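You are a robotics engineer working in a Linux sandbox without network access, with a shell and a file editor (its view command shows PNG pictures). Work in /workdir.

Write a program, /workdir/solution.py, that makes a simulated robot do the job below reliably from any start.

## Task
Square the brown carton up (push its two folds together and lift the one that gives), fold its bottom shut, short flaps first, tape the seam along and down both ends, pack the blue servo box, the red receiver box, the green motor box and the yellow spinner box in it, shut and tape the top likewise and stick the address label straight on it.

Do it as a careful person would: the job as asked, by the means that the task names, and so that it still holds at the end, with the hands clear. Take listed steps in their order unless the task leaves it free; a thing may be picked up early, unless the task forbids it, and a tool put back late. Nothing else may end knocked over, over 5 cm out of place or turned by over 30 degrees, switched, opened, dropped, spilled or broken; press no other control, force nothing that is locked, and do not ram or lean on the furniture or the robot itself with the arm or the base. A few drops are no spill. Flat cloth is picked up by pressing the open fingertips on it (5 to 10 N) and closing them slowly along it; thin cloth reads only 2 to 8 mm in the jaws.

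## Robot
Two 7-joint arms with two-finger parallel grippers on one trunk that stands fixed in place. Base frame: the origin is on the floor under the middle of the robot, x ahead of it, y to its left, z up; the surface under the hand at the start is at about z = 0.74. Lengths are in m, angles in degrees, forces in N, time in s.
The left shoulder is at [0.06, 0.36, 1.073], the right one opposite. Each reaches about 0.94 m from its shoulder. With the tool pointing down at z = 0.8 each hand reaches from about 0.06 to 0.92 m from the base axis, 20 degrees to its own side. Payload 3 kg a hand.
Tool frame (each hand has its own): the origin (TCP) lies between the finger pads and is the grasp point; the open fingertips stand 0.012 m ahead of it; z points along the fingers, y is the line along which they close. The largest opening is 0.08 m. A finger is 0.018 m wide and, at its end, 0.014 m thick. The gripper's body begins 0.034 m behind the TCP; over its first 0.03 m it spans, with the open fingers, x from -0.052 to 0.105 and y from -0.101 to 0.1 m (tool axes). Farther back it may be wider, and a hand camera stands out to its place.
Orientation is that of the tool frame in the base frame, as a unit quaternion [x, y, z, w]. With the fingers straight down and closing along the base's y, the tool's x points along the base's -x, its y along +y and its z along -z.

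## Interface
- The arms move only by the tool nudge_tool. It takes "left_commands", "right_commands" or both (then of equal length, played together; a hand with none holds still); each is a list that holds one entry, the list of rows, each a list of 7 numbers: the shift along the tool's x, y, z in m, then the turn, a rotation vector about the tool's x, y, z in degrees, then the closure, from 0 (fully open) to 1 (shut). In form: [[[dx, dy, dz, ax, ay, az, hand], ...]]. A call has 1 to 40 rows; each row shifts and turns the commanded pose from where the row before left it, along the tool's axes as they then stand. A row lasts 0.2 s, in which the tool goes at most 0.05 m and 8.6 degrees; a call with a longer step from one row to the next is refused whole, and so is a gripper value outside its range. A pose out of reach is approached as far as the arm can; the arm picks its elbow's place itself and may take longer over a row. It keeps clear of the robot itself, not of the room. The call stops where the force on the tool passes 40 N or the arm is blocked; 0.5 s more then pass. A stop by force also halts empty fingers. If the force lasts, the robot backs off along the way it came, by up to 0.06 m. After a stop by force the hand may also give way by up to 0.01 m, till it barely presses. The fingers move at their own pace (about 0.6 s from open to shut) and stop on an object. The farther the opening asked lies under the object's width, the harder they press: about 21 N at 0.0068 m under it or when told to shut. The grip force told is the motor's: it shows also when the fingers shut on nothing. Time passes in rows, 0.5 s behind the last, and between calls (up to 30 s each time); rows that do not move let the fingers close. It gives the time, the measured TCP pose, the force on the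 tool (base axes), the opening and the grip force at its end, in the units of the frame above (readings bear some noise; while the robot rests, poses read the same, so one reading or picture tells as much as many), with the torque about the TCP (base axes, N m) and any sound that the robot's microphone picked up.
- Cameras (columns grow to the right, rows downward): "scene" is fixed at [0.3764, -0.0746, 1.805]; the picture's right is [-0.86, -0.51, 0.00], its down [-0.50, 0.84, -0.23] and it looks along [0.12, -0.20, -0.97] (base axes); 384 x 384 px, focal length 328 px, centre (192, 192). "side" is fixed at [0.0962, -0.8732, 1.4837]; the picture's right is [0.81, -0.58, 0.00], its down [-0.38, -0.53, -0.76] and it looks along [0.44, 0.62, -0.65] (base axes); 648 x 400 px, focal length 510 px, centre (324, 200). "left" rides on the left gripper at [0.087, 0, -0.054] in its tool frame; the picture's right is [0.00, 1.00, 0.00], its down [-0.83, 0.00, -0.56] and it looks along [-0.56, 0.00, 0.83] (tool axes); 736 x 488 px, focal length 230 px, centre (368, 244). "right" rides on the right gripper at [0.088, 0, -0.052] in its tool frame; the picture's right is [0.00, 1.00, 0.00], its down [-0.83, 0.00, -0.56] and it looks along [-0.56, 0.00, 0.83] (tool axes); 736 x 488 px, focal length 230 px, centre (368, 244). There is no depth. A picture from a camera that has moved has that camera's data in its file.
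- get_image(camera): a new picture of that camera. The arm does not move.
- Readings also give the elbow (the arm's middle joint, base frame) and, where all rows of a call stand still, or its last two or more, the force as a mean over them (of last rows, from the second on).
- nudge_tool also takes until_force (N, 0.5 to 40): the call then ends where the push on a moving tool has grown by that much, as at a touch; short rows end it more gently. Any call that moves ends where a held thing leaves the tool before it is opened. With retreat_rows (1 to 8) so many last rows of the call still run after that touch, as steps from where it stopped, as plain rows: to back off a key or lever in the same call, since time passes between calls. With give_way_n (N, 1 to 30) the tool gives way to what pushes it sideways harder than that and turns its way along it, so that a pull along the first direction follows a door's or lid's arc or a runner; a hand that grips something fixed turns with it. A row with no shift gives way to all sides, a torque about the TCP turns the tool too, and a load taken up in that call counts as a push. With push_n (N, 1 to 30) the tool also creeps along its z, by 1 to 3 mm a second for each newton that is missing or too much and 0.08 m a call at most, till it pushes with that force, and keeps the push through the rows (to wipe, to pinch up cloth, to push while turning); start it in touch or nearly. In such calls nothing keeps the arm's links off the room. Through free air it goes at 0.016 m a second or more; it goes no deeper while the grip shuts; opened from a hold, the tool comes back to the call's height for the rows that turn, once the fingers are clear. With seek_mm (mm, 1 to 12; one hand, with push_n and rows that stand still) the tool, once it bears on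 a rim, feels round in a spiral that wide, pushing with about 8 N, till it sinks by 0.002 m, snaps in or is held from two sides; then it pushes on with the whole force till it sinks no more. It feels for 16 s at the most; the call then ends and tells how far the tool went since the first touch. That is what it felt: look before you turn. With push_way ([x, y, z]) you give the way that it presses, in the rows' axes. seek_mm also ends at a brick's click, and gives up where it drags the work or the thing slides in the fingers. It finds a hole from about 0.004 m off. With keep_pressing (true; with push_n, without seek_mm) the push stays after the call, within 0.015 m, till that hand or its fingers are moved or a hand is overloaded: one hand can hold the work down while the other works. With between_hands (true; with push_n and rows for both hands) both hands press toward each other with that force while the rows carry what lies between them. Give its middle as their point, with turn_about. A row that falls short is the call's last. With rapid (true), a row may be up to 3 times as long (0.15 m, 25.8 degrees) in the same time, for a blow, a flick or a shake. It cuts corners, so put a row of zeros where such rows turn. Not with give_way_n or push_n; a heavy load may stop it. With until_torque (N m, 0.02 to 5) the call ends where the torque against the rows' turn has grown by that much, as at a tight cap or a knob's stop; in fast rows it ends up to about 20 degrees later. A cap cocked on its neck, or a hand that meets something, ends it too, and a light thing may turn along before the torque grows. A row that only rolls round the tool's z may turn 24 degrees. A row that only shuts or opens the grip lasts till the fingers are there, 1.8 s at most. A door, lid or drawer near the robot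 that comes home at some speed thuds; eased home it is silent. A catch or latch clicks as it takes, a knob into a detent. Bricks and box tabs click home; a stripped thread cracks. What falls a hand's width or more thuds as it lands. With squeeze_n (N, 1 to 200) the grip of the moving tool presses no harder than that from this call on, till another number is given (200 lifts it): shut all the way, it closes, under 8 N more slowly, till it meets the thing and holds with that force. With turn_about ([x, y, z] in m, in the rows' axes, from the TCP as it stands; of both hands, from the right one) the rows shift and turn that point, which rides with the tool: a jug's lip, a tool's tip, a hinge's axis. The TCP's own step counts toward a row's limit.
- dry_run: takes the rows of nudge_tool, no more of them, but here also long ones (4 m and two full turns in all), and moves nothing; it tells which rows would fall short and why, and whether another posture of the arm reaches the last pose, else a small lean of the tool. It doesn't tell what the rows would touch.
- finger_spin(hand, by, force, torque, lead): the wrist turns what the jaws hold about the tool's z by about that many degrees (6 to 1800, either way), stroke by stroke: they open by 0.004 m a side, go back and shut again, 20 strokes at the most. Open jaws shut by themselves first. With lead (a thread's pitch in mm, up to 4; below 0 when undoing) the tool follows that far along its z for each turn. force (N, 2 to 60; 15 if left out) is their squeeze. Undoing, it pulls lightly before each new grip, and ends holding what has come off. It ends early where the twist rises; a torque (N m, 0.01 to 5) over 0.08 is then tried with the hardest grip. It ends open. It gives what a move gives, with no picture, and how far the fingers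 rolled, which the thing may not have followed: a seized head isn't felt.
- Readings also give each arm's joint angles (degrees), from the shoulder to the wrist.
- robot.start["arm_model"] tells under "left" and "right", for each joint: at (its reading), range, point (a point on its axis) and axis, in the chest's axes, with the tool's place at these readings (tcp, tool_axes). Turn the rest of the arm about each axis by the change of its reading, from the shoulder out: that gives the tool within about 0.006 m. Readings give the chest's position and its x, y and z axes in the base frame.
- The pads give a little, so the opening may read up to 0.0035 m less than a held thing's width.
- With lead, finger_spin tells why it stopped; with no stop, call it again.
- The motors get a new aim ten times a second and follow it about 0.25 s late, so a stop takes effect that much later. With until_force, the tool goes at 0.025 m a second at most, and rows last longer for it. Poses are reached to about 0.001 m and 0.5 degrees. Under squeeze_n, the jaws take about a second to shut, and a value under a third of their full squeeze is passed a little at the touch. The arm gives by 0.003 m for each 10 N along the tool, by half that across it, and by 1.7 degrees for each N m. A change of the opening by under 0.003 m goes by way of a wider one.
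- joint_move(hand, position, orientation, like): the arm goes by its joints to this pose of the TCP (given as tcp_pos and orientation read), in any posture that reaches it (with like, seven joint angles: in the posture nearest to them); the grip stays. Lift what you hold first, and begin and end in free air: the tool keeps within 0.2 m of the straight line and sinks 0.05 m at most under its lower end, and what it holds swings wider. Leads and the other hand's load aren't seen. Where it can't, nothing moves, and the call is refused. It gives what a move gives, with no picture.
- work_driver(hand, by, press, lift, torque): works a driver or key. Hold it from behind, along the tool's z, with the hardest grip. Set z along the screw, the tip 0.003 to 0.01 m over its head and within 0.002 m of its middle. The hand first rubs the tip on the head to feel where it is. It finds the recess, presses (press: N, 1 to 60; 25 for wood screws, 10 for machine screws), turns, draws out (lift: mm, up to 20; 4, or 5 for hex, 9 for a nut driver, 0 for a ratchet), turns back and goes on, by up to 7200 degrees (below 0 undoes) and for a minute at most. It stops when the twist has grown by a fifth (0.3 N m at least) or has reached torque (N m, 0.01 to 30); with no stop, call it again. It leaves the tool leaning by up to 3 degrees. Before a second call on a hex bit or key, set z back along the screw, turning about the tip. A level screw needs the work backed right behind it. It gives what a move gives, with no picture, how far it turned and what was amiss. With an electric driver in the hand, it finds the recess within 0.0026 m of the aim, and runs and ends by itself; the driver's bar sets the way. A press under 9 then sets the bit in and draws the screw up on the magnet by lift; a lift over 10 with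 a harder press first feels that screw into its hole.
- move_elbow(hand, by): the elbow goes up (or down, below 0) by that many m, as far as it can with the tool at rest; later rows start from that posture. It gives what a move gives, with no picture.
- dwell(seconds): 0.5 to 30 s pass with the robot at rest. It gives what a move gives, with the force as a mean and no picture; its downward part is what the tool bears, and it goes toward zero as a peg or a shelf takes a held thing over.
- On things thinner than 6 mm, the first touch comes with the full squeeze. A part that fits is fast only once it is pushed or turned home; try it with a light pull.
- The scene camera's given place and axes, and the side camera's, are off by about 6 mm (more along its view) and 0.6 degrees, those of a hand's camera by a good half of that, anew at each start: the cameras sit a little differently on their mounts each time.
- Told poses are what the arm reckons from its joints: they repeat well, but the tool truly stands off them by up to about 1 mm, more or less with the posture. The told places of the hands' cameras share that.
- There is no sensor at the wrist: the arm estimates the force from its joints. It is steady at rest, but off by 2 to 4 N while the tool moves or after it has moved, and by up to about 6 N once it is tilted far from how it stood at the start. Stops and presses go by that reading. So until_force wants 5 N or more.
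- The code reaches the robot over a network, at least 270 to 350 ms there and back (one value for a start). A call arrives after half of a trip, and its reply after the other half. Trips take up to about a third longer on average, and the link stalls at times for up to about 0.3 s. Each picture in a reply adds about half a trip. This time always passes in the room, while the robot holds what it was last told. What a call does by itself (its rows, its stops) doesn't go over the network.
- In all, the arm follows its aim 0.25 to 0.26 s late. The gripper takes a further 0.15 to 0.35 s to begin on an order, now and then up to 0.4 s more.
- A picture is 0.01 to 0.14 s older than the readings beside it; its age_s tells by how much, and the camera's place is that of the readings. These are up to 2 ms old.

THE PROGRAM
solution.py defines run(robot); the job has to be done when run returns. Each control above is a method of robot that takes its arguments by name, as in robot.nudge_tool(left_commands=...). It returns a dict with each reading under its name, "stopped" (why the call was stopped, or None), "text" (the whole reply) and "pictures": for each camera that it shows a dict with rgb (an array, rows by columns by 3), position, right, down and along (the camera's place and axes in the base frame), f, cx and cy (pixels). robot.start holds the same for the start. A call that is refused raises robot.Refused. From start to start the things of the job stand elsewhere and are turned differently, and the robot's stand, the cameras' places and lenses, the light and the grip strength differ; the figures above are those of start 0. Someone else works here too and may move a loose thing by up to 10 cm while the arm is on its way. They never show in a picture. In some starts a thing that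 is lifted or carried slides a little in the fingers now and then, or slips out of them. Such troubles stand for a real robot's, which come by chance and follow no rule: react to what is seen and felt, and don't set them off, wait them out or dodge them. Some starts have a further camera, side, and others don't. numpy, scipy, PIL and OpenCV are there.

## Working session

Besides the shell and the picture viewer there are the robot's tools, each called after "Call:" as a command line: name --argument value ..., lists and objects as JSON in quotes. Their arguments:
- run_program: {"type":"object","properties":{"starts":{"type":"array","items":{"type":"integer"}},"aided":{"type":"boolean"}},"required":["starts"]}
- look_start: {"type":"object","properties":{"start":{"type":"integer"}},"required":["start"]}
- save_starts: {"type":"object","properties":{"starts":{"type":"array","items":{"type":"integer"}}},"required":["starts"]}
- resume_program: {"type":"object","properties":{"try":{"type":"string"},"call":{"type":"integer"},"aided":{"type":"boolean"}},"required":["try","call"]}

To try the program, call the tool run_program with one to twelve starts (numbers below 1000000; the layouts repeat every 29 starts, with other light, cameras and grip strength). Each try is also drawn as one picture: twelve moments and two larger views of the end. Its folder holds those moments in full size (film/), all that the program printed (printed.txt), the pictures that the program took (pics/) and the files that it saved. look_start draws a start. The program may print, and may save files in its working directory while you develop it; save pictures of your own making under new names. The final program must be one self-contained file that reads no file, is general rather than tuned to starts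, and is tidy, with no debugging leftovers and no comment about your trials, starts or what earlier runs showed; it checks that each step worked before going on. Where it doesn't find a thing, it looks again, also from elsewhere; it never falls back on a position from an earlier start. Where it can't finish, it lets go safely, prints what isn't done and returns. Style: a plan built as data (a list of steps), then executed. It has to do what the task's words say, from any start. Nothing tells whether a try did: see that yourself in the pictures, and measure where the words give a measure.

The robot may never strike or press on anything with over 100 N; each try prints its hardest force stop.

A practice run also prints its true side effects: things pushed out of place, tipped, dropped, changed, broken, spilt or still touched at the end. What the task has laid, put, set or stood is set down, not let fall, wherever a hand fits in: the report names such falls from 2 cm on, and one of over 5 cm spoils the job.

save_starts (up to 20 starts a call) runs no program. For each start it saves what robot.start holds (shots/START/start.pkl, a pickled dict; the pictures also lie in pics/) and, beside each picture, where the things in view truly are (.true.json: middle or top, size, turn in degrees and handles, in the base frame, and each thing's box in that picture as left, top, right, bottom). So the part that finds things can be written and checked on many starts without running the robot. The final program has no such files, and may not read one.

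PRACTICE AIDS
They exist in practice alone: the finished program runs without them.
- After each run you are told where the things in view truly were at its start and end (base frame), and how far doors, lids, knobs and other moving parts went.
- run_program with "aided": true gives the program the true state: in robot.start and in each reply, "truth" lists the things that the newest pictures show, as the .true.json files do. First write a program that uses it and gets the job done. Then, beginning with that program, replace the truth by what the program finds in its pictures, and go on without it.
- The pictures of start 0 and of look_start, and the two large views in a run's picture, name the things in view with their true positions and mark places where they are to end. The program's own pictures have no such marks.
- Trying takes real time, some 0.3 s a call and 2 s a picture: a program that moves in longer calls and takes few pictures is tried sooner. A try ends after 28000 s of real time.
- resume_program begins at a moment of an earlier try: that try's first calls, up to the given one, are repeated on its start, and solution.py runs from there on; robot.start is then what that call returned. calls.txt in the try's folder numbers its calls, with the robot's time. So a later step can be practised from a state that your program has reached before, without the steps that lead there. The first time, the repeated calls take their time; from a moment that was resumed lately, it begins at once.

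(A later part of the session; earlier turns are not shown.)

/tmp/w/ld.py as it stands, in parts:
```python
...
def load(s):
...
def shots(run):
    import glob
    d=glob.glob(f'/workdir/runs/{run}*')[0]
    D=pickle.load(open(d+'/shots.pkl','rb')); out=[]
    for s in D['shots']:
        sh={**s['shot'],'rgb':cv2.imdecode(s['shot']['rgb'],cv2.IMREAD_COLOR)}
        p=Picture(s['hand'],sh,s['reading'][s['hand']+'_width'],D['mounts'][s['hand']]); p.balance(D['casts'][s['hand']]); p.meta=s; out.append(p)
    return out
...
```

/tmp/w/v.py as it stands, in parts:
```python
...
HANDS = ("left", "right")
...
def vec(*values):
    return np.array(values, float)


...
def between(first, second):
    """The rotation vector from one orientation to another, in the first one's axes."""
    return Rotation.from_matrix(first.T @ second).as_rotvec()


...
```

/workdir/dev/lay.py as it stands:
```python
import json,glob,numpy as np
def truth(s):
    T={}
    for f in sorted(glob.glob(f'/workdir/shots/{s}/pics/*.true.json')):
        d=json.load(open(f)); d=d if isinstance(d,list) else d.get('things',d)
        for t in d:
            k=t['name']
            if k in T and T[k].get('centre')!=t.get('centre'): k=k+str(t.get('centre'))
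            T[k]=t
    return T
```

```bash
cd /workdir; for r in 026 027; do echo "=== $r"; sed -n '/^def run/,$p' runs/${r}_start10/solution.py | cut -c1-210; cut -c1-170 runs/${r}_start10/printed.txt | grep -v "^   T" | head -60; done; grep -n "^GRASP" runs/027_start10/solution.py dev/lib.py
```

```text
=== 026
def run(robot):
    b = Bot(robot)
    c=vec(0.568,-0.309,0.9187); t=turn(Z,2)@-X; H=0.1085; r=0.012; a=np.cross(t,Z)
    def G(s,z,al): return gun_tool(c+t*s+Z*z,gun_axes(t,al))
    def g(seq,**k):
        ok=b.path(right=[G(*s) for s in seq],**k); return 'heard' in b.last['text']
    p,R=b.cmd['left']; b.path(left=[(p-Z*0.003,R)])
    g([(-H-0.05,0.06,95),(-H-0.03,-0.055,95)],step=0.03,deg=5)
    for al,d in [(95,0.009),(95,0.013),(115,0.006),(115,0.012)]:
        print('TEST',al,d)
        g([(-H-r-0.01,-0.05,al)],step=0.02,deg=5)
        h=g([(-H-r-0.003,-0.05,al),(-H-r+d,-0.05,al)],step=0.003); rest(b,1.0,hands=['right'])
        h|='heard' in b.last['text']
        h|=g([(-H-r+d,-0.008,al)],step=0.005); tell(b)
        if h: break
        g([(-H-r-0.01,-0.008,al)],step=0.005)
    g([(-H-r-0.03,0.05,al)],step=0.01)
    g([(-H-r-0.03,0.15,90)],step=0.02)
    b.look('side'); b.look('scene')
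[1] t265 |L 506,-296,933 e0,-0,3 F-0,1,12 w44.1
[2] t272 |R 756,-298,1048 e0,0,1 F1,1,-2 w21.9
TEST 95 0.009
[3] t273 |R 748,-299,1053 e0,-0,1 F1,1,-2 w21.9
[4] t275 |R 730,-300,1053 e2,-1,1 F7,0,-1 w21.9 SND heard: rip
[5] dwell t277 |R 730,-300,1054 e2,-1,2 F7,1,-2 w22.0
    torque [[-0.18, -0.52, 0.41]] grip [34.1]
[6] t280 |R 730,-300,1095 e1,-1,1 F6,1,-4 w22.0 SND heard: rip
[7] t282 |R 767,-298,1153 e-1,-0,1 F0,-0,-3 w21.9
[8] t284 |R 750,-299,1256 e-1,-0,0 F1,0,-3 w21.9 SND heard: snap
=== 027
def run(robot):
    b = Bot(robot)
    c=vec(0.568,-0.309,0.9187); t=turn(Z,2)@-X; H=0.1085; r=0.012; a=np.cross(t,Z)
    def G(s,z,al): return gun_tool(c+t*s+Z*z,gun_axes(t,al))
    def g(seq,**k):
        ok=b.path(right=[G(*s) for s in seq],**k); return ok
    p,R=b.cmd['left']; b.path(left=[(p-Z*0.003,R)])
    g([(-H-0.05,0.06,100),(-H-0.03,-0.06,112)],step=0.03,deg=5)
    g([(-H-r-0.004,-0.06,112),(-H-r+0.009,-0.06,112)],step=0.003)
    g([(-H-r+0.009,-0.03,112)],step=0.006)
    g([(-H-r+0.009,-0.003,112)],step=0.006)
    g([(-H-r+0.009,0.004,112),(-H-r+0.009,0.008,110),(-H+0.002,0.009,100)],step=0.003)
    g([(-H+0.07,0.009,85)],step=0.006,deg=3); tell(b)
    R2=turn(t,50)@frame(-Z,x=a)
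    def side(up,out=0): return tip(c+a*(0.058+out)+Z*up,-Z,R2)+(1,)
    p,R=b.cmd['left']
    b.path(left=[(p+Z*0.02,R),(p+Z*0.04+a*0.08,R),side(0.03,0.03),side(0.01),side(0.003),side(-0.004)],step=0.02)
    g([(0.04,0.009,80),(H-0.03,0.008,70),(H,0.008,60)],step=0.008,deg=3)
    g([(H+r+0.003,0.008,55),(H+r+0.003,-0.004,20)],step=0.004,deg=4); joints(b)
    g([(H+r-0.005,-0.006,20)],step=0.003)
    g([(H+r-0.005,-0.03,20)],step=0.006)
    g([(H+r-0.005,-0.06,20)],step=0.006); joints(b); tell(b)
    g([(H+r+0.004,-0.062,25),(H+r+0.006,-0.062,55)],step=0.004,deg=3)
    g([(H+r+0.05,-0.062,55)],step=0.006)
    g([(H+r+0.06,0.05,62)],step=0.02)
    p,R=b.cmd['left']
    M=turn(Z,10); roller=vec(0.582,-0.66,0.769)+M@vec(0.1415,-0.0505,0)
    pg,Rg=gun_tool(roller,M)
    b.path(left=[(p+Z*0.03+a*0.02,R),(p+Z*0.1+a*0.15,R)],step=0.02); tell(b)
    b.path(right=[(vec(0.42,-0.55,1.15),None),(pg+Z*0.25,Rg),(pg+Z*0.02,Rg)],step=0.03)
    b.path(right=[(pg,Rg),(pg,Rg,0.3),(pg+Z*0.15,Rg)],step=0.006)
    b.path(left=[view(c+vec(-0.2,0.1,0.05),c+vec(-0.1,0,-0.03),X)],right=[view(c+vec(0.2,-0.08,0.05),c+vec(0.1,0,-0.03),-X-Y)])
    b.look('left'); b.look('right'); b.look('side'); tell(b,'',b.truth,1)
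[1] t265 |L 506,-296,933 e0,-0,3 F-1,1,12 w44.1
[2] t272 |R 807,-296,1021 e-0,0,1 F1,1,-2 w21.9
[3] t275 |R 781,-298,1022 e2,-0,2 F8,1,-1 w22.2
[4] t277 |R 782,-298,1051 e2,-0,2 F6,1,-3 w22.2 SND heard: rip
[5] t279 |R 782,-297,1078 e2,0,2 F5,1,-3 w22.2 SND heard: rip
[6] t284 |R 740,-299,1109 e1,0,3 F7,1,3 w21.9 SND heard: rip
[7] t289 |R 623,-302,1120 e-0,1,3 F3,-0,6 w21.9 SND heard: rip, rip, rip
[8] t293 |L 565,-242,933 e-0,-0,5 F-5,-2,16 w0.0
[9] t300 |R 395,-310,1108 e0,1,2 F3,0,7 w21.9 SND heard: rip, rip, rip, rip, rip
[10] t309 |R 281,-315,1009 e1,0,-0 F2,0,-1 w22.0 SND heard: rip
    qL [0.6, 63.2, 57.6, 94.2, -26.0, 11.8, -40.3] qR [-32.7, -12.7, -7.1, 166.4, 51.1, 105.9, -49.1]
[11] t310 |R 287,-314,1008 e-1,1,-0 F-5,0,-2 w22.0
[12] t312 |R 287,-313,983 e-1,2,-0 F-4,-0,-1 w22.0 SND heard: rip
[13] t314 |R 287,-314,954 e-1,1,-0 F-4,2,-0 w22.0 SND heard: rip
    qL [0.6, 63.2, 57.5, 94.1, -26.0, 11.7, -40.3] qR [-30.6, 1.1, -6.1, 163.5, 52.3, 99.8, -57.2]
[14] t320 |R 362,-312,1029 e1,1,0 F1,2,-2 w22.0
[15] t322 |R 318,-313,1029 e1,0,0 F2,2,-1 w22.0
[16] t325 |R 329,-313,1150 e1,0,1 F1,1,-3 w22.0 SND heard: snap
[17] t328 |L 559,-93,1025 e-1,-1,-3 F-4,-3,-2 w0.0
[18] t335 |R 543,-685,786 e3,0,1 F0,1,-4 w21.9
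[19] t342 |R 542,-684,915 e2,1,0 F-1,2,-1 w55.9
[20] t348 |L 425,-294,953 e-1,-2,-3 F-3,0,-2 w0.0 |R 692,-323,957 e1,0,2 F1,1,-0 w55.9
runs/027_start10/solution.py:215:GRASP = vec(-0.187, 0.033, -0.004)
dev/lib.py:215:GRASP = vec(-0.187, 0.033, -0.004)
```

```bash
cd /workdir; ls runs/027_start10/pics runs/026_start10/pics | grep png | tr '\n' ' '; python3 - <<'EOF'
import cv2,glob,numpy as np
f=sorted(glob.glob('/workdir/runs/027_start10/pics/*.png'))[-3:]
print(f)
ims=[cv2.resize(cv2.imread(x),(736,488)) for x in f if 'side' not in x]
g=sorted(glob.glob('/workdir/runs/00[5-7]*/pics/*right.png'))
print(g)
cv2.imwrite('/tmp/w/o.png',np.hstack(ims))
EOF
for r in 022 023 024 025; do echo "=== $r"; grep -n "heard" runs/${r}_start10/printed.txt | cut -c1-150; done
```

```text
110_side.png 120_side.png 121_scene.png 110_side.png 135_left.png 136_right.png 137_side.png ['/workdir/runs/027_start10/pics/135_left.png', '/workdir/runs/027_start10/pics/136_right.png', '/workdir/runs/027_start10/pics/137_side.png']
['/workdir/runs/005_start10/pics/000_right.png', '/workdir/runs/005_start10/pics/015_right.png', '/workdir/runs/006_start10/pics/000_right.png', '/workdir/runs/007_start10/pics/000_right.png']
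=== 022
=== 023
12:[10] t284 |R 639,-302,1118 e-0,0,3 F4,-0,7 w21.9 SND heard: rip, rip, rip
13:[10] t284 |L 505,-296,934 e-0,-0,-0 F-2,0,6 w44.3 SND heard: rip, rip, rip
35:heard: rip, rip, rip
=== 024
10:[5] t282 |R 640,-303,1118 e1,-0,3 F4,1,8 w21.9 SND heard: rip, rip
19:[9] t294 |R 482,-308,1106 e1,0,4 F2,1,11 w22.2 SND heard: rip, rip, rip
20:[10] t299 |R 326,-313,1061 e0,0,1 F2,1,3 w22.2 SND heard: rip, rip, rip
24:[12] t304 |R 318,-313,996 e-0,0,3 F0,1,12 w30.8 SND heard: rip
27:[14] t306 |R 344,-312,1018 e0,1,3 F-2,1,12 w32.1 SND heard: rip
29:[15] t308 |R 373,-311,1036 e0,1,5 F-1,0,15 w33.8 SND heard: rip
31:[16] t310 |R 391,-311,1046 e1,0,7 F-2,-1,21 w35.0 SND heard: rip
33:[18] t313 |R 336,-313,1045 e2,1,6 F4,0,16 w35.5 SND heard: rip, rip
35:[20] t316 |R 334,-313,1150 e0,0,1 F0,0,-3 w22.0 SND heard: rip, snap
=== 025
```

View /tmp/w/o.png

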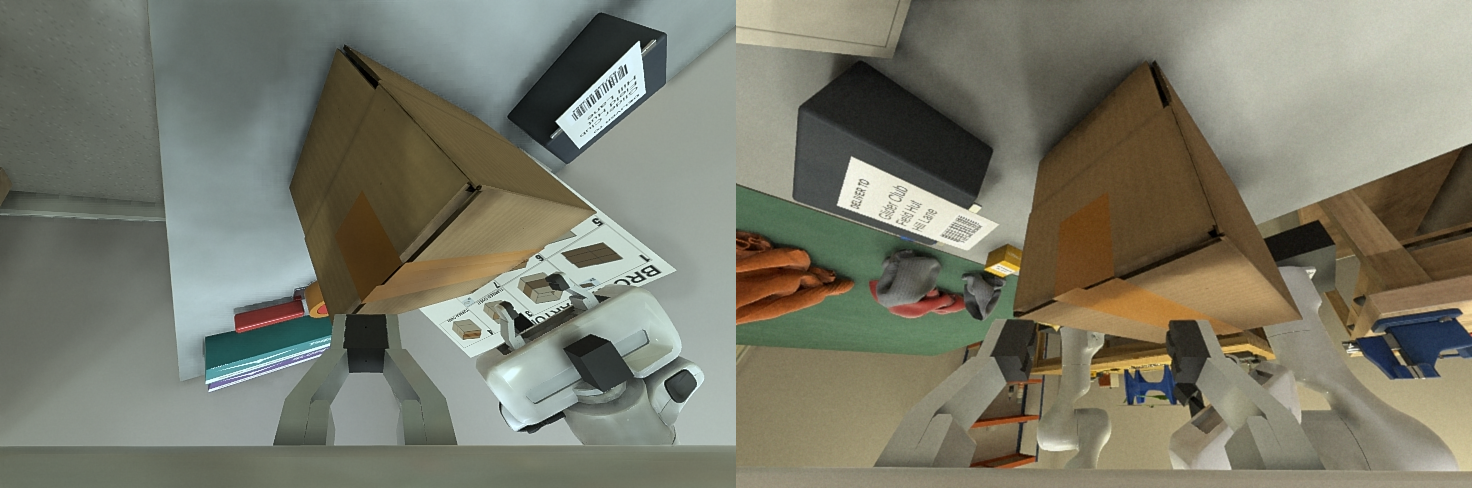

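```bash
cd /tmp/w; cat > t.py <<'EOF'
from ld import *
D=pickle.load(open('/workdir/runs/053_start10/shots.pkl','rb'))['shots']
for i in range(4,20):
    S=pickle.load(open(f'/workdir/runs/053_start10/state{i}.pkl','rb'))
    s=next((s for s in D if s['n']==S['n']),None)
    if not s: continue
    r=s['reading']; out=f'{i} '
    for h in HANDS:
        p,R=S['aim'][h]; q=vec(*r[h+'_tcp_pos']); Q=Rotation.from_quat(r[h+'_orientation']).as_matrix()
        out+=f" {h} {np.round((q-p)*1000,1)} {np.round(np.degrees(R@between(R,Q)),2)} orth {np.abs(R@R.T-np.eye(3)).max():.1e}"
    print(out)
EOF
python3 t.py; sed -n 1,12p /workdir/runs/027_start10/calls.txt; grep -h -A12 "^clock" /workdir/runs/023_start10/printed.txt | head -40 | cut -c1-250
```

```text
4  left [-0.6  0.3  0.2] [-0.27 -0.14 -0.07] orth 2.2e-17 right [-0.1 -0.9 -0.7] [-0.05  0.08 -0.07] orth 4.4e-16
5  left [-0.3 -0.4 -0.3] [-0.13  0.03 -0.34] orth 2.2e-16 right [-0.1 -1.  -0.9] [ 0.13 -0.04 -0.18] orth 5.6e-16
6  left [ 0.3 -0.7 -0.1] [-0.13  0.04 -0.18] orth 1.8e-17 right [-0.8 -0.6 -0.4] [-0.14  0.13  0.1 ] orth 2.2e-16
7  left [-0.1 -0.3 -0.9] [ 0.12  0.03 -0.01] orth 1.1e-16 right [-0.5 -0.9 -1.3] [-0.11 -0.03  0.08] orth 3.3e-16
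8  left [ 0.1 -0.8  0.1] [-0.04 -0.02 -0.17] orth 2.2e-16 right [-0.8 -0.5 -0.8] [-0.05  0.07 -0.  ] orth 4.4e-16
9  left [-0.4 -0.1 -0.7] [ 0.12  0.01 -0.17] orth 1.6e-17 right [-0.1 -0.5  0.5] [ 0.2   0.04 -0.02] orth 4.4e-16
10  left [ 0.2 -0.4 -1.1] [-0.2  -0.04 -0.02] orth 2.2e-16 right [0.7 0.5 0.8] [ 0.18 -0.22  0.06] orth 1.1e-16
11  left [ 0.1  0.5 -0.5] [ 0.15 -0.13  0.01] orth 1.1e-16 right [-0.1 -0.1  1.5] [ 0.1   0.1  -0.01] orth 4.4e-16
12  left [-0.2 -0.  -0.5] [-0.11  0.32  0.05] orth 1.6e-17 right [-0.6  0.4  1.9] [ 0.34 -0.21  0.21] orth 4.4e-16
13  left [ 1.2 -0.2 -0.3] [ 0.23  0.23 -0.11] orth 0.0e+00 right [ 0.6 -0.9  2.8] [ 0.02  0.15 -0.21] orth 2.2e-16
14  left [ 1.2 -0.1 -0.3] [ 0.23  0.23 -0.11] orth 0.0e+00 right [ 0.9 -1.   2.5] [ 0.14 -0.09  0.11] orth 1.1e-16
15  left [ 1.2 -0.1 -0.3] [ 0.23  0.23 -0.11] orth 0.0e+00 right [ 0.3 -0.6  3.3] [-0.32 -0.02 -0.16] orth 2.2e-16
16  left [ 1.2 -0.1 -0.3] [ 0.23  0.23 -0.11] orth 0.0e+00 right [-0.6 -0.6  3. ] [ 0.14 -0.28 -0.02] orth 1.1e-16
17  left [ 0.1  0.6 -1.4] [-0.04 -0.   -0.01] orth 2.2e-16 right [-1.2 -1.1  3. ] [ 0.11 -0.33  0.11] orth 2.2e-16
18  left [ 0.2  0.3 -1.3] [-0.1  0.3 -0.2] orth 2.2e-16 right [-0.4 -0.7  3. ] [ 0.38 -0.08 -0.19] orth 3.3e-16
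19  left [-0.1  0.2 -1. ] [ 0.07 -0.11 -0.41] orth 2.2e-16 right [-0.5  0.2  2.9] [ 0.46 -0.    0.07] orth 3.3e-16
1 3.4 s nudge_tool
2 5.8 s nudge_tool
3 7.6 s nudge_tool
4 9.7 s nudge_tool
5 10.7 s nudge_tool
6 11.8 s nudge_tool
7 12.8 s nudge_tool
8 16.9 s nudge_tool
9 17.9 s nudge_tool
10 19.6 s nudge_tool
11 21.1 s nudge_tool
12 22.7 s nudge_tool
clock: 283.9
left_tcp_pos: [0.5054, -0.296, 0.9336]
left_orientation: [0.332, 0.906, -0.09, 0.246]
left_contact_force: [-2.5, 0.0, 6.2]
left_ft_torque: [0.44, -0.24, 0.21]
left_width: 0.0443
left_grasp_force: 0.5
left_joint angles: [52.4, 41.3, 4.0, 88.2, -25.9, 23.1, 35.9]
left_elbow: [0.2199, 0.142, 1.2562]
right_tcp_pos: [0.6392, -0.3025, 1.1177]
right_orientation: [0.492, 0.508, 0.492, -0.508]
right_contact_force: [4.2, -0.2, 7.2]
right_ft_torque: [-0.44, 0.34, 0.57]
```

```bash
cd /workdir; for d in runs/04[3-7]*; do echo "$d $(grep -c 'label' $d/solution.py) $(sed -n '/^def run/,$p' $d/solution.py | grep -c 'joint_move')"; done; cat dev/e25.py | cut -c1-220; grep "^\[29[0-4]\]" runs/053_start10/log.txt | cut -c1-130; grep "^\[28[5-9]\]" runs/053_start10/log.txt | cut -c1-130
```

```text
runs/043_start10 1 0
runs/044_start10 1 1
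runs/045_start10 1 0
runs/046_start10 1 0
runs/047_start0 2 0
runs/047_start25 2 0
runs/047_start26 2 0
runs/047_start27 2 0
runs/047_start3 2 0
runs/047_start4 2 0

def run(robot):
    b = Bot(robot); b.grip['right']=1
    c=vec(0.5695,-0.304,0.9187); t=-turn(Z,3)@X; a=np.cross(t,Z)
    def lab(T=None): print('    ',[(x['centre'],x['yaw'],x['tilt'],x['foot_top_z']) for x in (T or b.last['truth']) if x['name']=='address label']); tell(b)
    Rh=turn(Z,-60)@turn(Y,-48)@DOWN
    end=c-a*0.03+t*0.045
    on=lambda s,up,R=Rh: tip(end+a*0.02-t*s+Z*up,-Z,R)
    p,R=b.cmd['right']; p=p+Z*0.005
    b.path(right=[(p,R)])
    assert travel(b,1,high=1.0,left=(on(0.015,0.05)[0]+a*0.1,Rh)); assert b.path(left=[on(0.015,0.03)],step=0.02)
    assert b.path(left=[on(0.015,0.004),on(0.015,-0.003)],step=0.005); lab()
    b.path(right=[(None,None,0.85)]*3); b.look('right'); lab(b.truth)
    R=turn(a,-10)@R if (turn(a,-10)@R)[2,2]<R[2,2] else turn(a,10)@R
    for k in (1,2,3,4):
        assert b.path(right=[(p-t*0.007*k+Z*0.002*k,R)],step=0.002,deg=3); lab()
    b.look('right')
    assert b.path(right=[(p-t*0.035+Z*0.06,R)],step=0.008); b.look('right'); lab(b.truth)
    assert b.path(right=[(vec(0.55,-0.55,1.1),None)])
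    b.look('side')
    assert b.path(left=[on(0.015,0.02),on(0.05,0.03),on(0.05,-0.003),on(0.05,0.02),on(0.08,0.04),on(0.08,-0.003),on(0.08,0.01)],step=0.006); lab()
    assert b.path(left=[on(0.1,0.03),on(0.1,-0.003),on(0.1,0.05)],step=0.006); lab()
    assert travel(b,1,left=(vec(0.45,0.0,1.1),DOWN))
    assert travel(b,0,right=view(c+vec(0,-0.05,0.22),c,Y)); b.look('right'); lab(b.truth)
[290] nudge stick_label:1421 t807 |R 581,-349,1031 F-0,1,1 w0.2 q47,67,-79,72,31,134,48 ## add[538,-353,989 y96 t48] 
[291] get_i confirm_carton:1114 ## add[538,-353,989 y96 t47] 
[292] nudge stick_label:1423 t809 |R 581,-349,971 F-0,2,1 w0.2 q48,69,-76,76,34,128,50 ## add[538,-353,929 y96 t48] 
[293] nudge stick_label:1424 t815 |R 615,-345,871 F-2,2,0 w0.2 q39,78,-69,64,42,126,56 ## add[559,-351,857 y96 t1] blu[545,-289,75
[294] nudge stick_label:1426 t820 |L 469,-107,948 F-3,1,-1 w0.0 q-7,28,49,124,-85,8,73 <left hand out of reach, approached as far 
[285] nudge stick_label:1416 t789 |R 691,-143,830 F-1,2,3 w32.1 q44,44,-18,120,31,-24,-87
[286] nudge stick_label:1417 t791 |R 689,-143,836 F-4,1,13 w2.3 q44,43,-18,120,31,-25,-87 ## add[745,-144,824 y-90 t0] 
[287] nudge stick_label:1418 t792 |R 687,-143,847 F0,1,1 w0.2 q45,41,-19,121,31,-22,-88 ## add[741,-144,830 y-90 t4] 
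[288] nudge stick_label:1419 t796 |R 680,-144,927 F-1,1,1 w0.2 q58,32,-31,126,36,-14,-92 ## add[717,-145,880 y-90 t55] 
[289] nudge stick_label:1421 t801 |R 633,-241,1037 F-0,2,-0 w0.2 q82,41,-84,108,39,74,-22 ## add[630,-245,977 y-172 t86] 
```

```bash
cd /workdir; for r in 043 044 045; do echo "=== $r"; sed -n '/^def run/,$p' runs/${r}_start10/solution.py | cut -c1-200 | head -24; cut -c1-150 runs/${r}_start10/printed.txt | grep -v "^   T" | head -30; done; sed -n 1,60p dev/mock.py
```

```text
=== 043
def run(robot):
    b = Bot(robot)
    be=45; z=vec(math.cos(math.radians(be)),0,-math.sin(math.radians(be)))
    R=frame(z,x=Y)
    P=vec(0.686+0.014,-0.144,0.815)-0.012*z
    pl,Rl=b.cmd['left']; pr,Rr=b.cmd['right']
    b.path(left=[(pl+vec(0,0.08,0.12),None,1)],right=[(pr+vec(0,-0.05,0.15),None,1)])
    assert b.path(left=[(vec(0.5,-0.05,1.08),DOWN)],right=[(vec(0.55,-0.5,1.08),DOWN)])
    assert travel(b,0,left=view(vec(0.70,0.2,0.89),vec(0.70,-0.144,0.83),X))
    assert travel(b,0.6,high=1.08,right=(P+vec(-0.04,0.03,0.15),R)); joints(b)
    assert b.path(right=[(P+vec(-0.03,0,0.02),R),(P+vec(-0.025,0,0),R)],step=0.02); joints(b); b.look('right')
    assert b.path(right=[(P,R)],step=0.005); b.look('right')
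    assert b.path(right=[(P,R,1),(P,R,1)]); b.look('right'); b.look('side')
    assert b.path(right=[(P+vec(-0.003,0,0.02),R)],step=0.004); b.look('right')
    assert b.path(right=[(P+vec(-0.01,0,0.1),R)],step=0.008); b.look('left'); b.look('right'); b.look('side')
    print([t for t in b.truth if 'label' in t['name']])
[1] t352 |L 424,-214,1072 e-1,0,-0 F-2,1,-1 w0.0 |R 692,-373,1106 e0,0,-0 F0,2,-0 w0.0
[2] t356 |L 499,-49,1080 e-1,1,-0 F-0,-0,1 w0.0 |R 551,-500,1079 e1,-0,-1 F2,1,-0 w0.0
[3] t362 |L 698,101,916 e-2,0,1 F-5,-2,0 w80.0
[4] t367 |R 651,-114,975 e-1,0,1 F-1,1,1 w31.9
    qL [0.5, 33.9, 15.9, 101.4, 52.7, 47.4, -114.5] qR [-99.5, -28.7, 126.6, 131.1, 23.5, -7.6, 104.4]
[5] t370 |R 664,-143,825 e-2,1,2 F-0,-0,3 w31.9
    qL [0.5, 33.9, 15.9, 101.4, 52.7, 47.4, -114.5] qR [-130.5, -43.3, 156.4, 125.5, 21.7, -25.5, 104.6]
[7] t372 |R 690,-143,824 e-2,1,1 F-1,-0,0 w31.9
[9] t375 |R 690,-143,833 e-2,1,9 F-3,-1,15 w3.8
[12] t378 |R 686,-142,844 e-2,2,1 F1,-0,0 w0.2
[14] t382 |R 680,-144,924 e-2,0,1 F0,-1,-1 w0.2
[{'name': 'address label', 'centre': [0.716, -0.144, 0.878], 'size': [0.076, 0.114, 0.0], 'yaw': -90.0, 'tilt': 55, 'foot_top_z': [0.833, 0.924]}, {'n
=== 044
def run(robot):
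    b = Bot(robot)
    c=vec(0.5695,-0.304,0.9187); t=-turn(Z,3)@X; a=np.cross(t,Z)
    def lab(T=None): print('    ',[(x['centre'],x['yaw'],x['tilt'],x['foot_top_z']) for x in (T or b.last['truth']) if x['name']=='address label'])
    be=math.radians(35); R=frame(t*math.cos(be)-Z*math.sin(be),x=-a)
    end=c-a*0.03+t*0.045
    at=lambda deg,r=0.1136:(end+r*(-t*math.cos(math.radians(deg))+Z*math.sin(math.radians(deg))),R)
    assert b.path(left=[(vec(0.55,0.15,1.1),None)],right=[(b.cmd['right'][0]+Z*0.15,None)])
    p=at(47)[0]+Z*0.04
    like=[0,40,0,90,0,110,-90]
    b.last=robot.joint_move(hand='right',position=list(p),orientation=list(Rot.from_matrix(R).as_quat()),like=like); b.sync('right'); b.note(); joints(b); lab()
    assert travel(b,0,high=1.05,left=view(c+vec(0,0.3,0.08),c+Z*0.02,X)); b.look('left'); lab(b.truth)
    assert b.path(right=[at(47)],step=0.005); lab()
    assert b.path(right=[at(d) for d in (42,36,30)],step=0.005); b.look('left'); lab(b.truth)
    assert b.path(right=[at(d) for d in (24,18,12,10)],step=0.005); b.look('left'); b.look('right'); lab(b.truth)
    b.path(right=[(None,None,0.85)]*3); b.look('left'); b.look('right'); lab(b.truth)
    p=b.cmd['right'][0]
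    b.path(right=[(p-t*0.03,R)],step=0.003); b.look('left'); b.look('right'); lab(b.truth)
    b.path(right=[(p-t*0.05+Z*0.05,R)],step=0.006); b.look('left'); b.look('side'); lab(b.truth)
[1] t386 |L 550,150,1099 e0,0,-1 F-4,-2,-3 w80.0 |R 680,-143,1075 e-0,-0,0 F0,-0,2 w0.2
[1] t393 |L 550,150,1099 e0,-0,-1 F-4,-2,-2 w80.0 |R 604,-332,1042 e0,0,0 F1,0,0 w0.2
    qL [-5.0, -7.0, 15.5, 128.7, 55.7, 62.2, -108.8] qR [0.9, 41.6, 3.0, 63.9, -1.0, 129.6, -88.8]
     [([0.561, -0.333, 1.001], 92.0, 47, [0.961, 1.041])]
[2] t396 |L 570,-104,1020 e1,-0,-1 F-5,-1,-0 w80.0
     [([0.561, -0.333, 1.001], 92.0, 47, [0.961, 1.041])]
[4] t399 |R 604,-332,1002 e0,0,-0 F0,1,0 w0.2
     [([0.561, -0.333, 0.961], 93.0, 48, [0.921, 1.001])]
[5] t402 |R 625,-331,975 e0,-0,-0 F0,2,1 w0.2
     [([0.573, -0.333, 0.946], 93.0, 29, [0.919, 0.974])]
[7] t405 |R 637,-330,941 e-1,0,2 F-1,1,8 w0.4
     [([0.582, -0.332, 0.929], 93.0, 1, [0.919, 0.94])]
[10] t408 |R 637,-330,942 e-1,0,3 F0,0,4 w11.8
     [([0.584, -0.332, 0.928], 93.0, 0, [0.919, 0.936])]
[13] t412 |R 657,-330,943 e-11,-1,4 F-1,0,13 w10.6
   SHORT ['right hand out of reach, approached as far as the arm can: row 8 (row 8: the arm is stretched; short by 0.004 m and 0.0 degrees)']
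     [([0.605, -0.332, 0.932], 93.0, 6, [0.925, 0.94])]
[16] t414 |R 657,-329,943 e-31,-1,-45 F-0,0,9 w10.8
   SHORT ['right hand out of reach, approached as far as the arm can: row 1 (row 1: the arm is stretched; short by 0.004 m and 0.0 degrees)']
     [([0.605, -0.331, 0.933], 93.0, 6, [0.925, 0.94])]
=== 045
def run(robot):
    b = Bot(robot); b.grip['right']=1
    c=vec(0.5695,-0.304,0.9187); t=-turn(Z,3)@X; a=np.cross(t,Z)
    def lab(T=None): print('    ',[(x['centre'],x['yaw'],x['tilt'],x['foot_top_z']) for x in (T or b.last['truth']) if x['name']=='address label']); tell(b)
    Rh=turn(Z,-50)@turn(Y,-30)@DOWN
    end=c-a*0.03+t*0.045
    on=lambda s,up,R=Rh: tip(end-t*s+Z*up,-Z,R)
    p,R=b.cmd['right']; p=p+Z*0.005
    b.path(right=[(p,R)])
    assert travel(b,1,high=1.03,left=on(0.015,0.03))
    assert b.path(left=[on(0.015,0.004),on(0.015,-0.003)],step=0.005); lab()
    b.path(right=[(None,None,0.85)]*3); b.look('right'); lab(b.truth)
    R=turn(a,-10)@R if (turn(a,-10)@R)[2,2]<R[2,2] else turn(a,10)@R
    for k in (1,2,3,4):
        assert b.path(right=[(p-t*0.007*k+Z*0.002*k,R)],step=0.002,deg=3); lab()
    b.look('right')
    assert b.path(right=[(p-t*0.035+Z*0.06,R)],step=0.008); b.look('right'); lab(b.truth)
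    assert b.path(right=[(vec(0.55,-0.55,1.1),None)])
    b.look('side')
    assert b.path(left=[on(0.015,0.02),on(0.05,0.03),on(0.05,-0.003),on(0.05,0.02),on(0.08,0.04),on(0.08,-0.003),on(0.08,0.01)],step=0.006); lab()
    assert b.path(left=[on(0.1,0.03),on(0.1,-0.003),on(0.1,0.05)],step=0.006); lab()
    assert travel(b,1,left=(vec(0.45,0.0,1.1),DOWN))
    assert travel(b,0,right=view(c+vec(0,-0.05,0.22),c,Y)); b.look('right'); lab(b.truth)
[1] t406 |R 637,-330,943 e-1,0,-3 F-0,2,-2 w0.2
[2] t410 |L 541,-313,1030 e4,18,67 F-4,-1,-1 w0.0
   SHORT ['left hand out of reach, approached as far as the arm can: row 9 (row 9: the arm would meet the other arm; short by 0.019 m and 4.0 degrees)
Traceback (most recent call last):
  File "solution.py", line 350, in run
    assert travel(b,1,high=1.03,left=on(0.015,0.03))
           ~~~~~~^^^^^^^^^^^^^^^^^^^^^^^^^^^^^^^^^^^
AssertionError
"""Kinematics-only stand-in for the robot, to catch slips in the code."""
import pickle, numpy as np
from scipy.spatial.transform import Rotation as Rot
class Mock:
    class Refused(Exception): pass
    def __init__(self, s):
        self.start = pickle.load(open(f'/workdir/shots/{s}/start.pkl','rb'))
        self.r = {k:v for k,v in self.start.items() if k not in ('pictures','arm_model')}
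        self.r['text']=''; self.trace=[]; self.held={'left':0,'right':0}
    def nudge_tool(self, left_commands=None, right_commands=None, **o):
        r=dict(self.r); n=0; tr={}
        if left_commands and right_commands: assert len(left_commands[0])==len(right_commands[0])
        for h,c in (('left',left_commands),('right',right_commands)):
            p=np.array(r[h+'_tcp_pos']); R=Rot.from_quat(r[h+'_orientation']).as_matrix(); tr[h]=[(p,R)]
            if not c: continue
            n=len(c[0]); assert 1<=n<=40; tr[h]=[]
            for row in c[0]:
                assert np.linalg.norm(row[:3])<=0.05 and np.linalg.norm(row[3:6])<=8.6 and 0<=row[6]<=1,row
                p=p+R@row[:3]; R=R@Rot.from_rotvec(np.radians(row[3:6])).as_matrix(); tr[h].append((p,R))
            r[h+'_tcp_pos']=list(p); r[h+'_orientation']=list(Rot.from_matrix(R).as_quat()); r[h+'_width']=max(self.held[h],0.08*(1-row[6]))
        for i in range(n): self.trace.append({h:t[min(i,len(t)-1)] for h,t in tr.items()})
        r['clock']+=0.2*n+0.85; self.r=r; return r
    def dwell(self, seconds):
        assert 0.5<=seconds<=30
        self.r=dict(self.r); self.r['clock']+=seconds+0.35; return self.r
    def joint_move(self, hand, position, orientation, like=None):
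        r=dict(self.r); r[hand+'_tcp_pos']=position; r[hand+'_orientation']=orientation; r['clock']+=7; self.r=r; return r
    def get_image(self, camera):
        self.r['clock']+=0.45
        return {'pictures':{camera:self.start['pictures'][camera]},'text':'','stopped':None}
```

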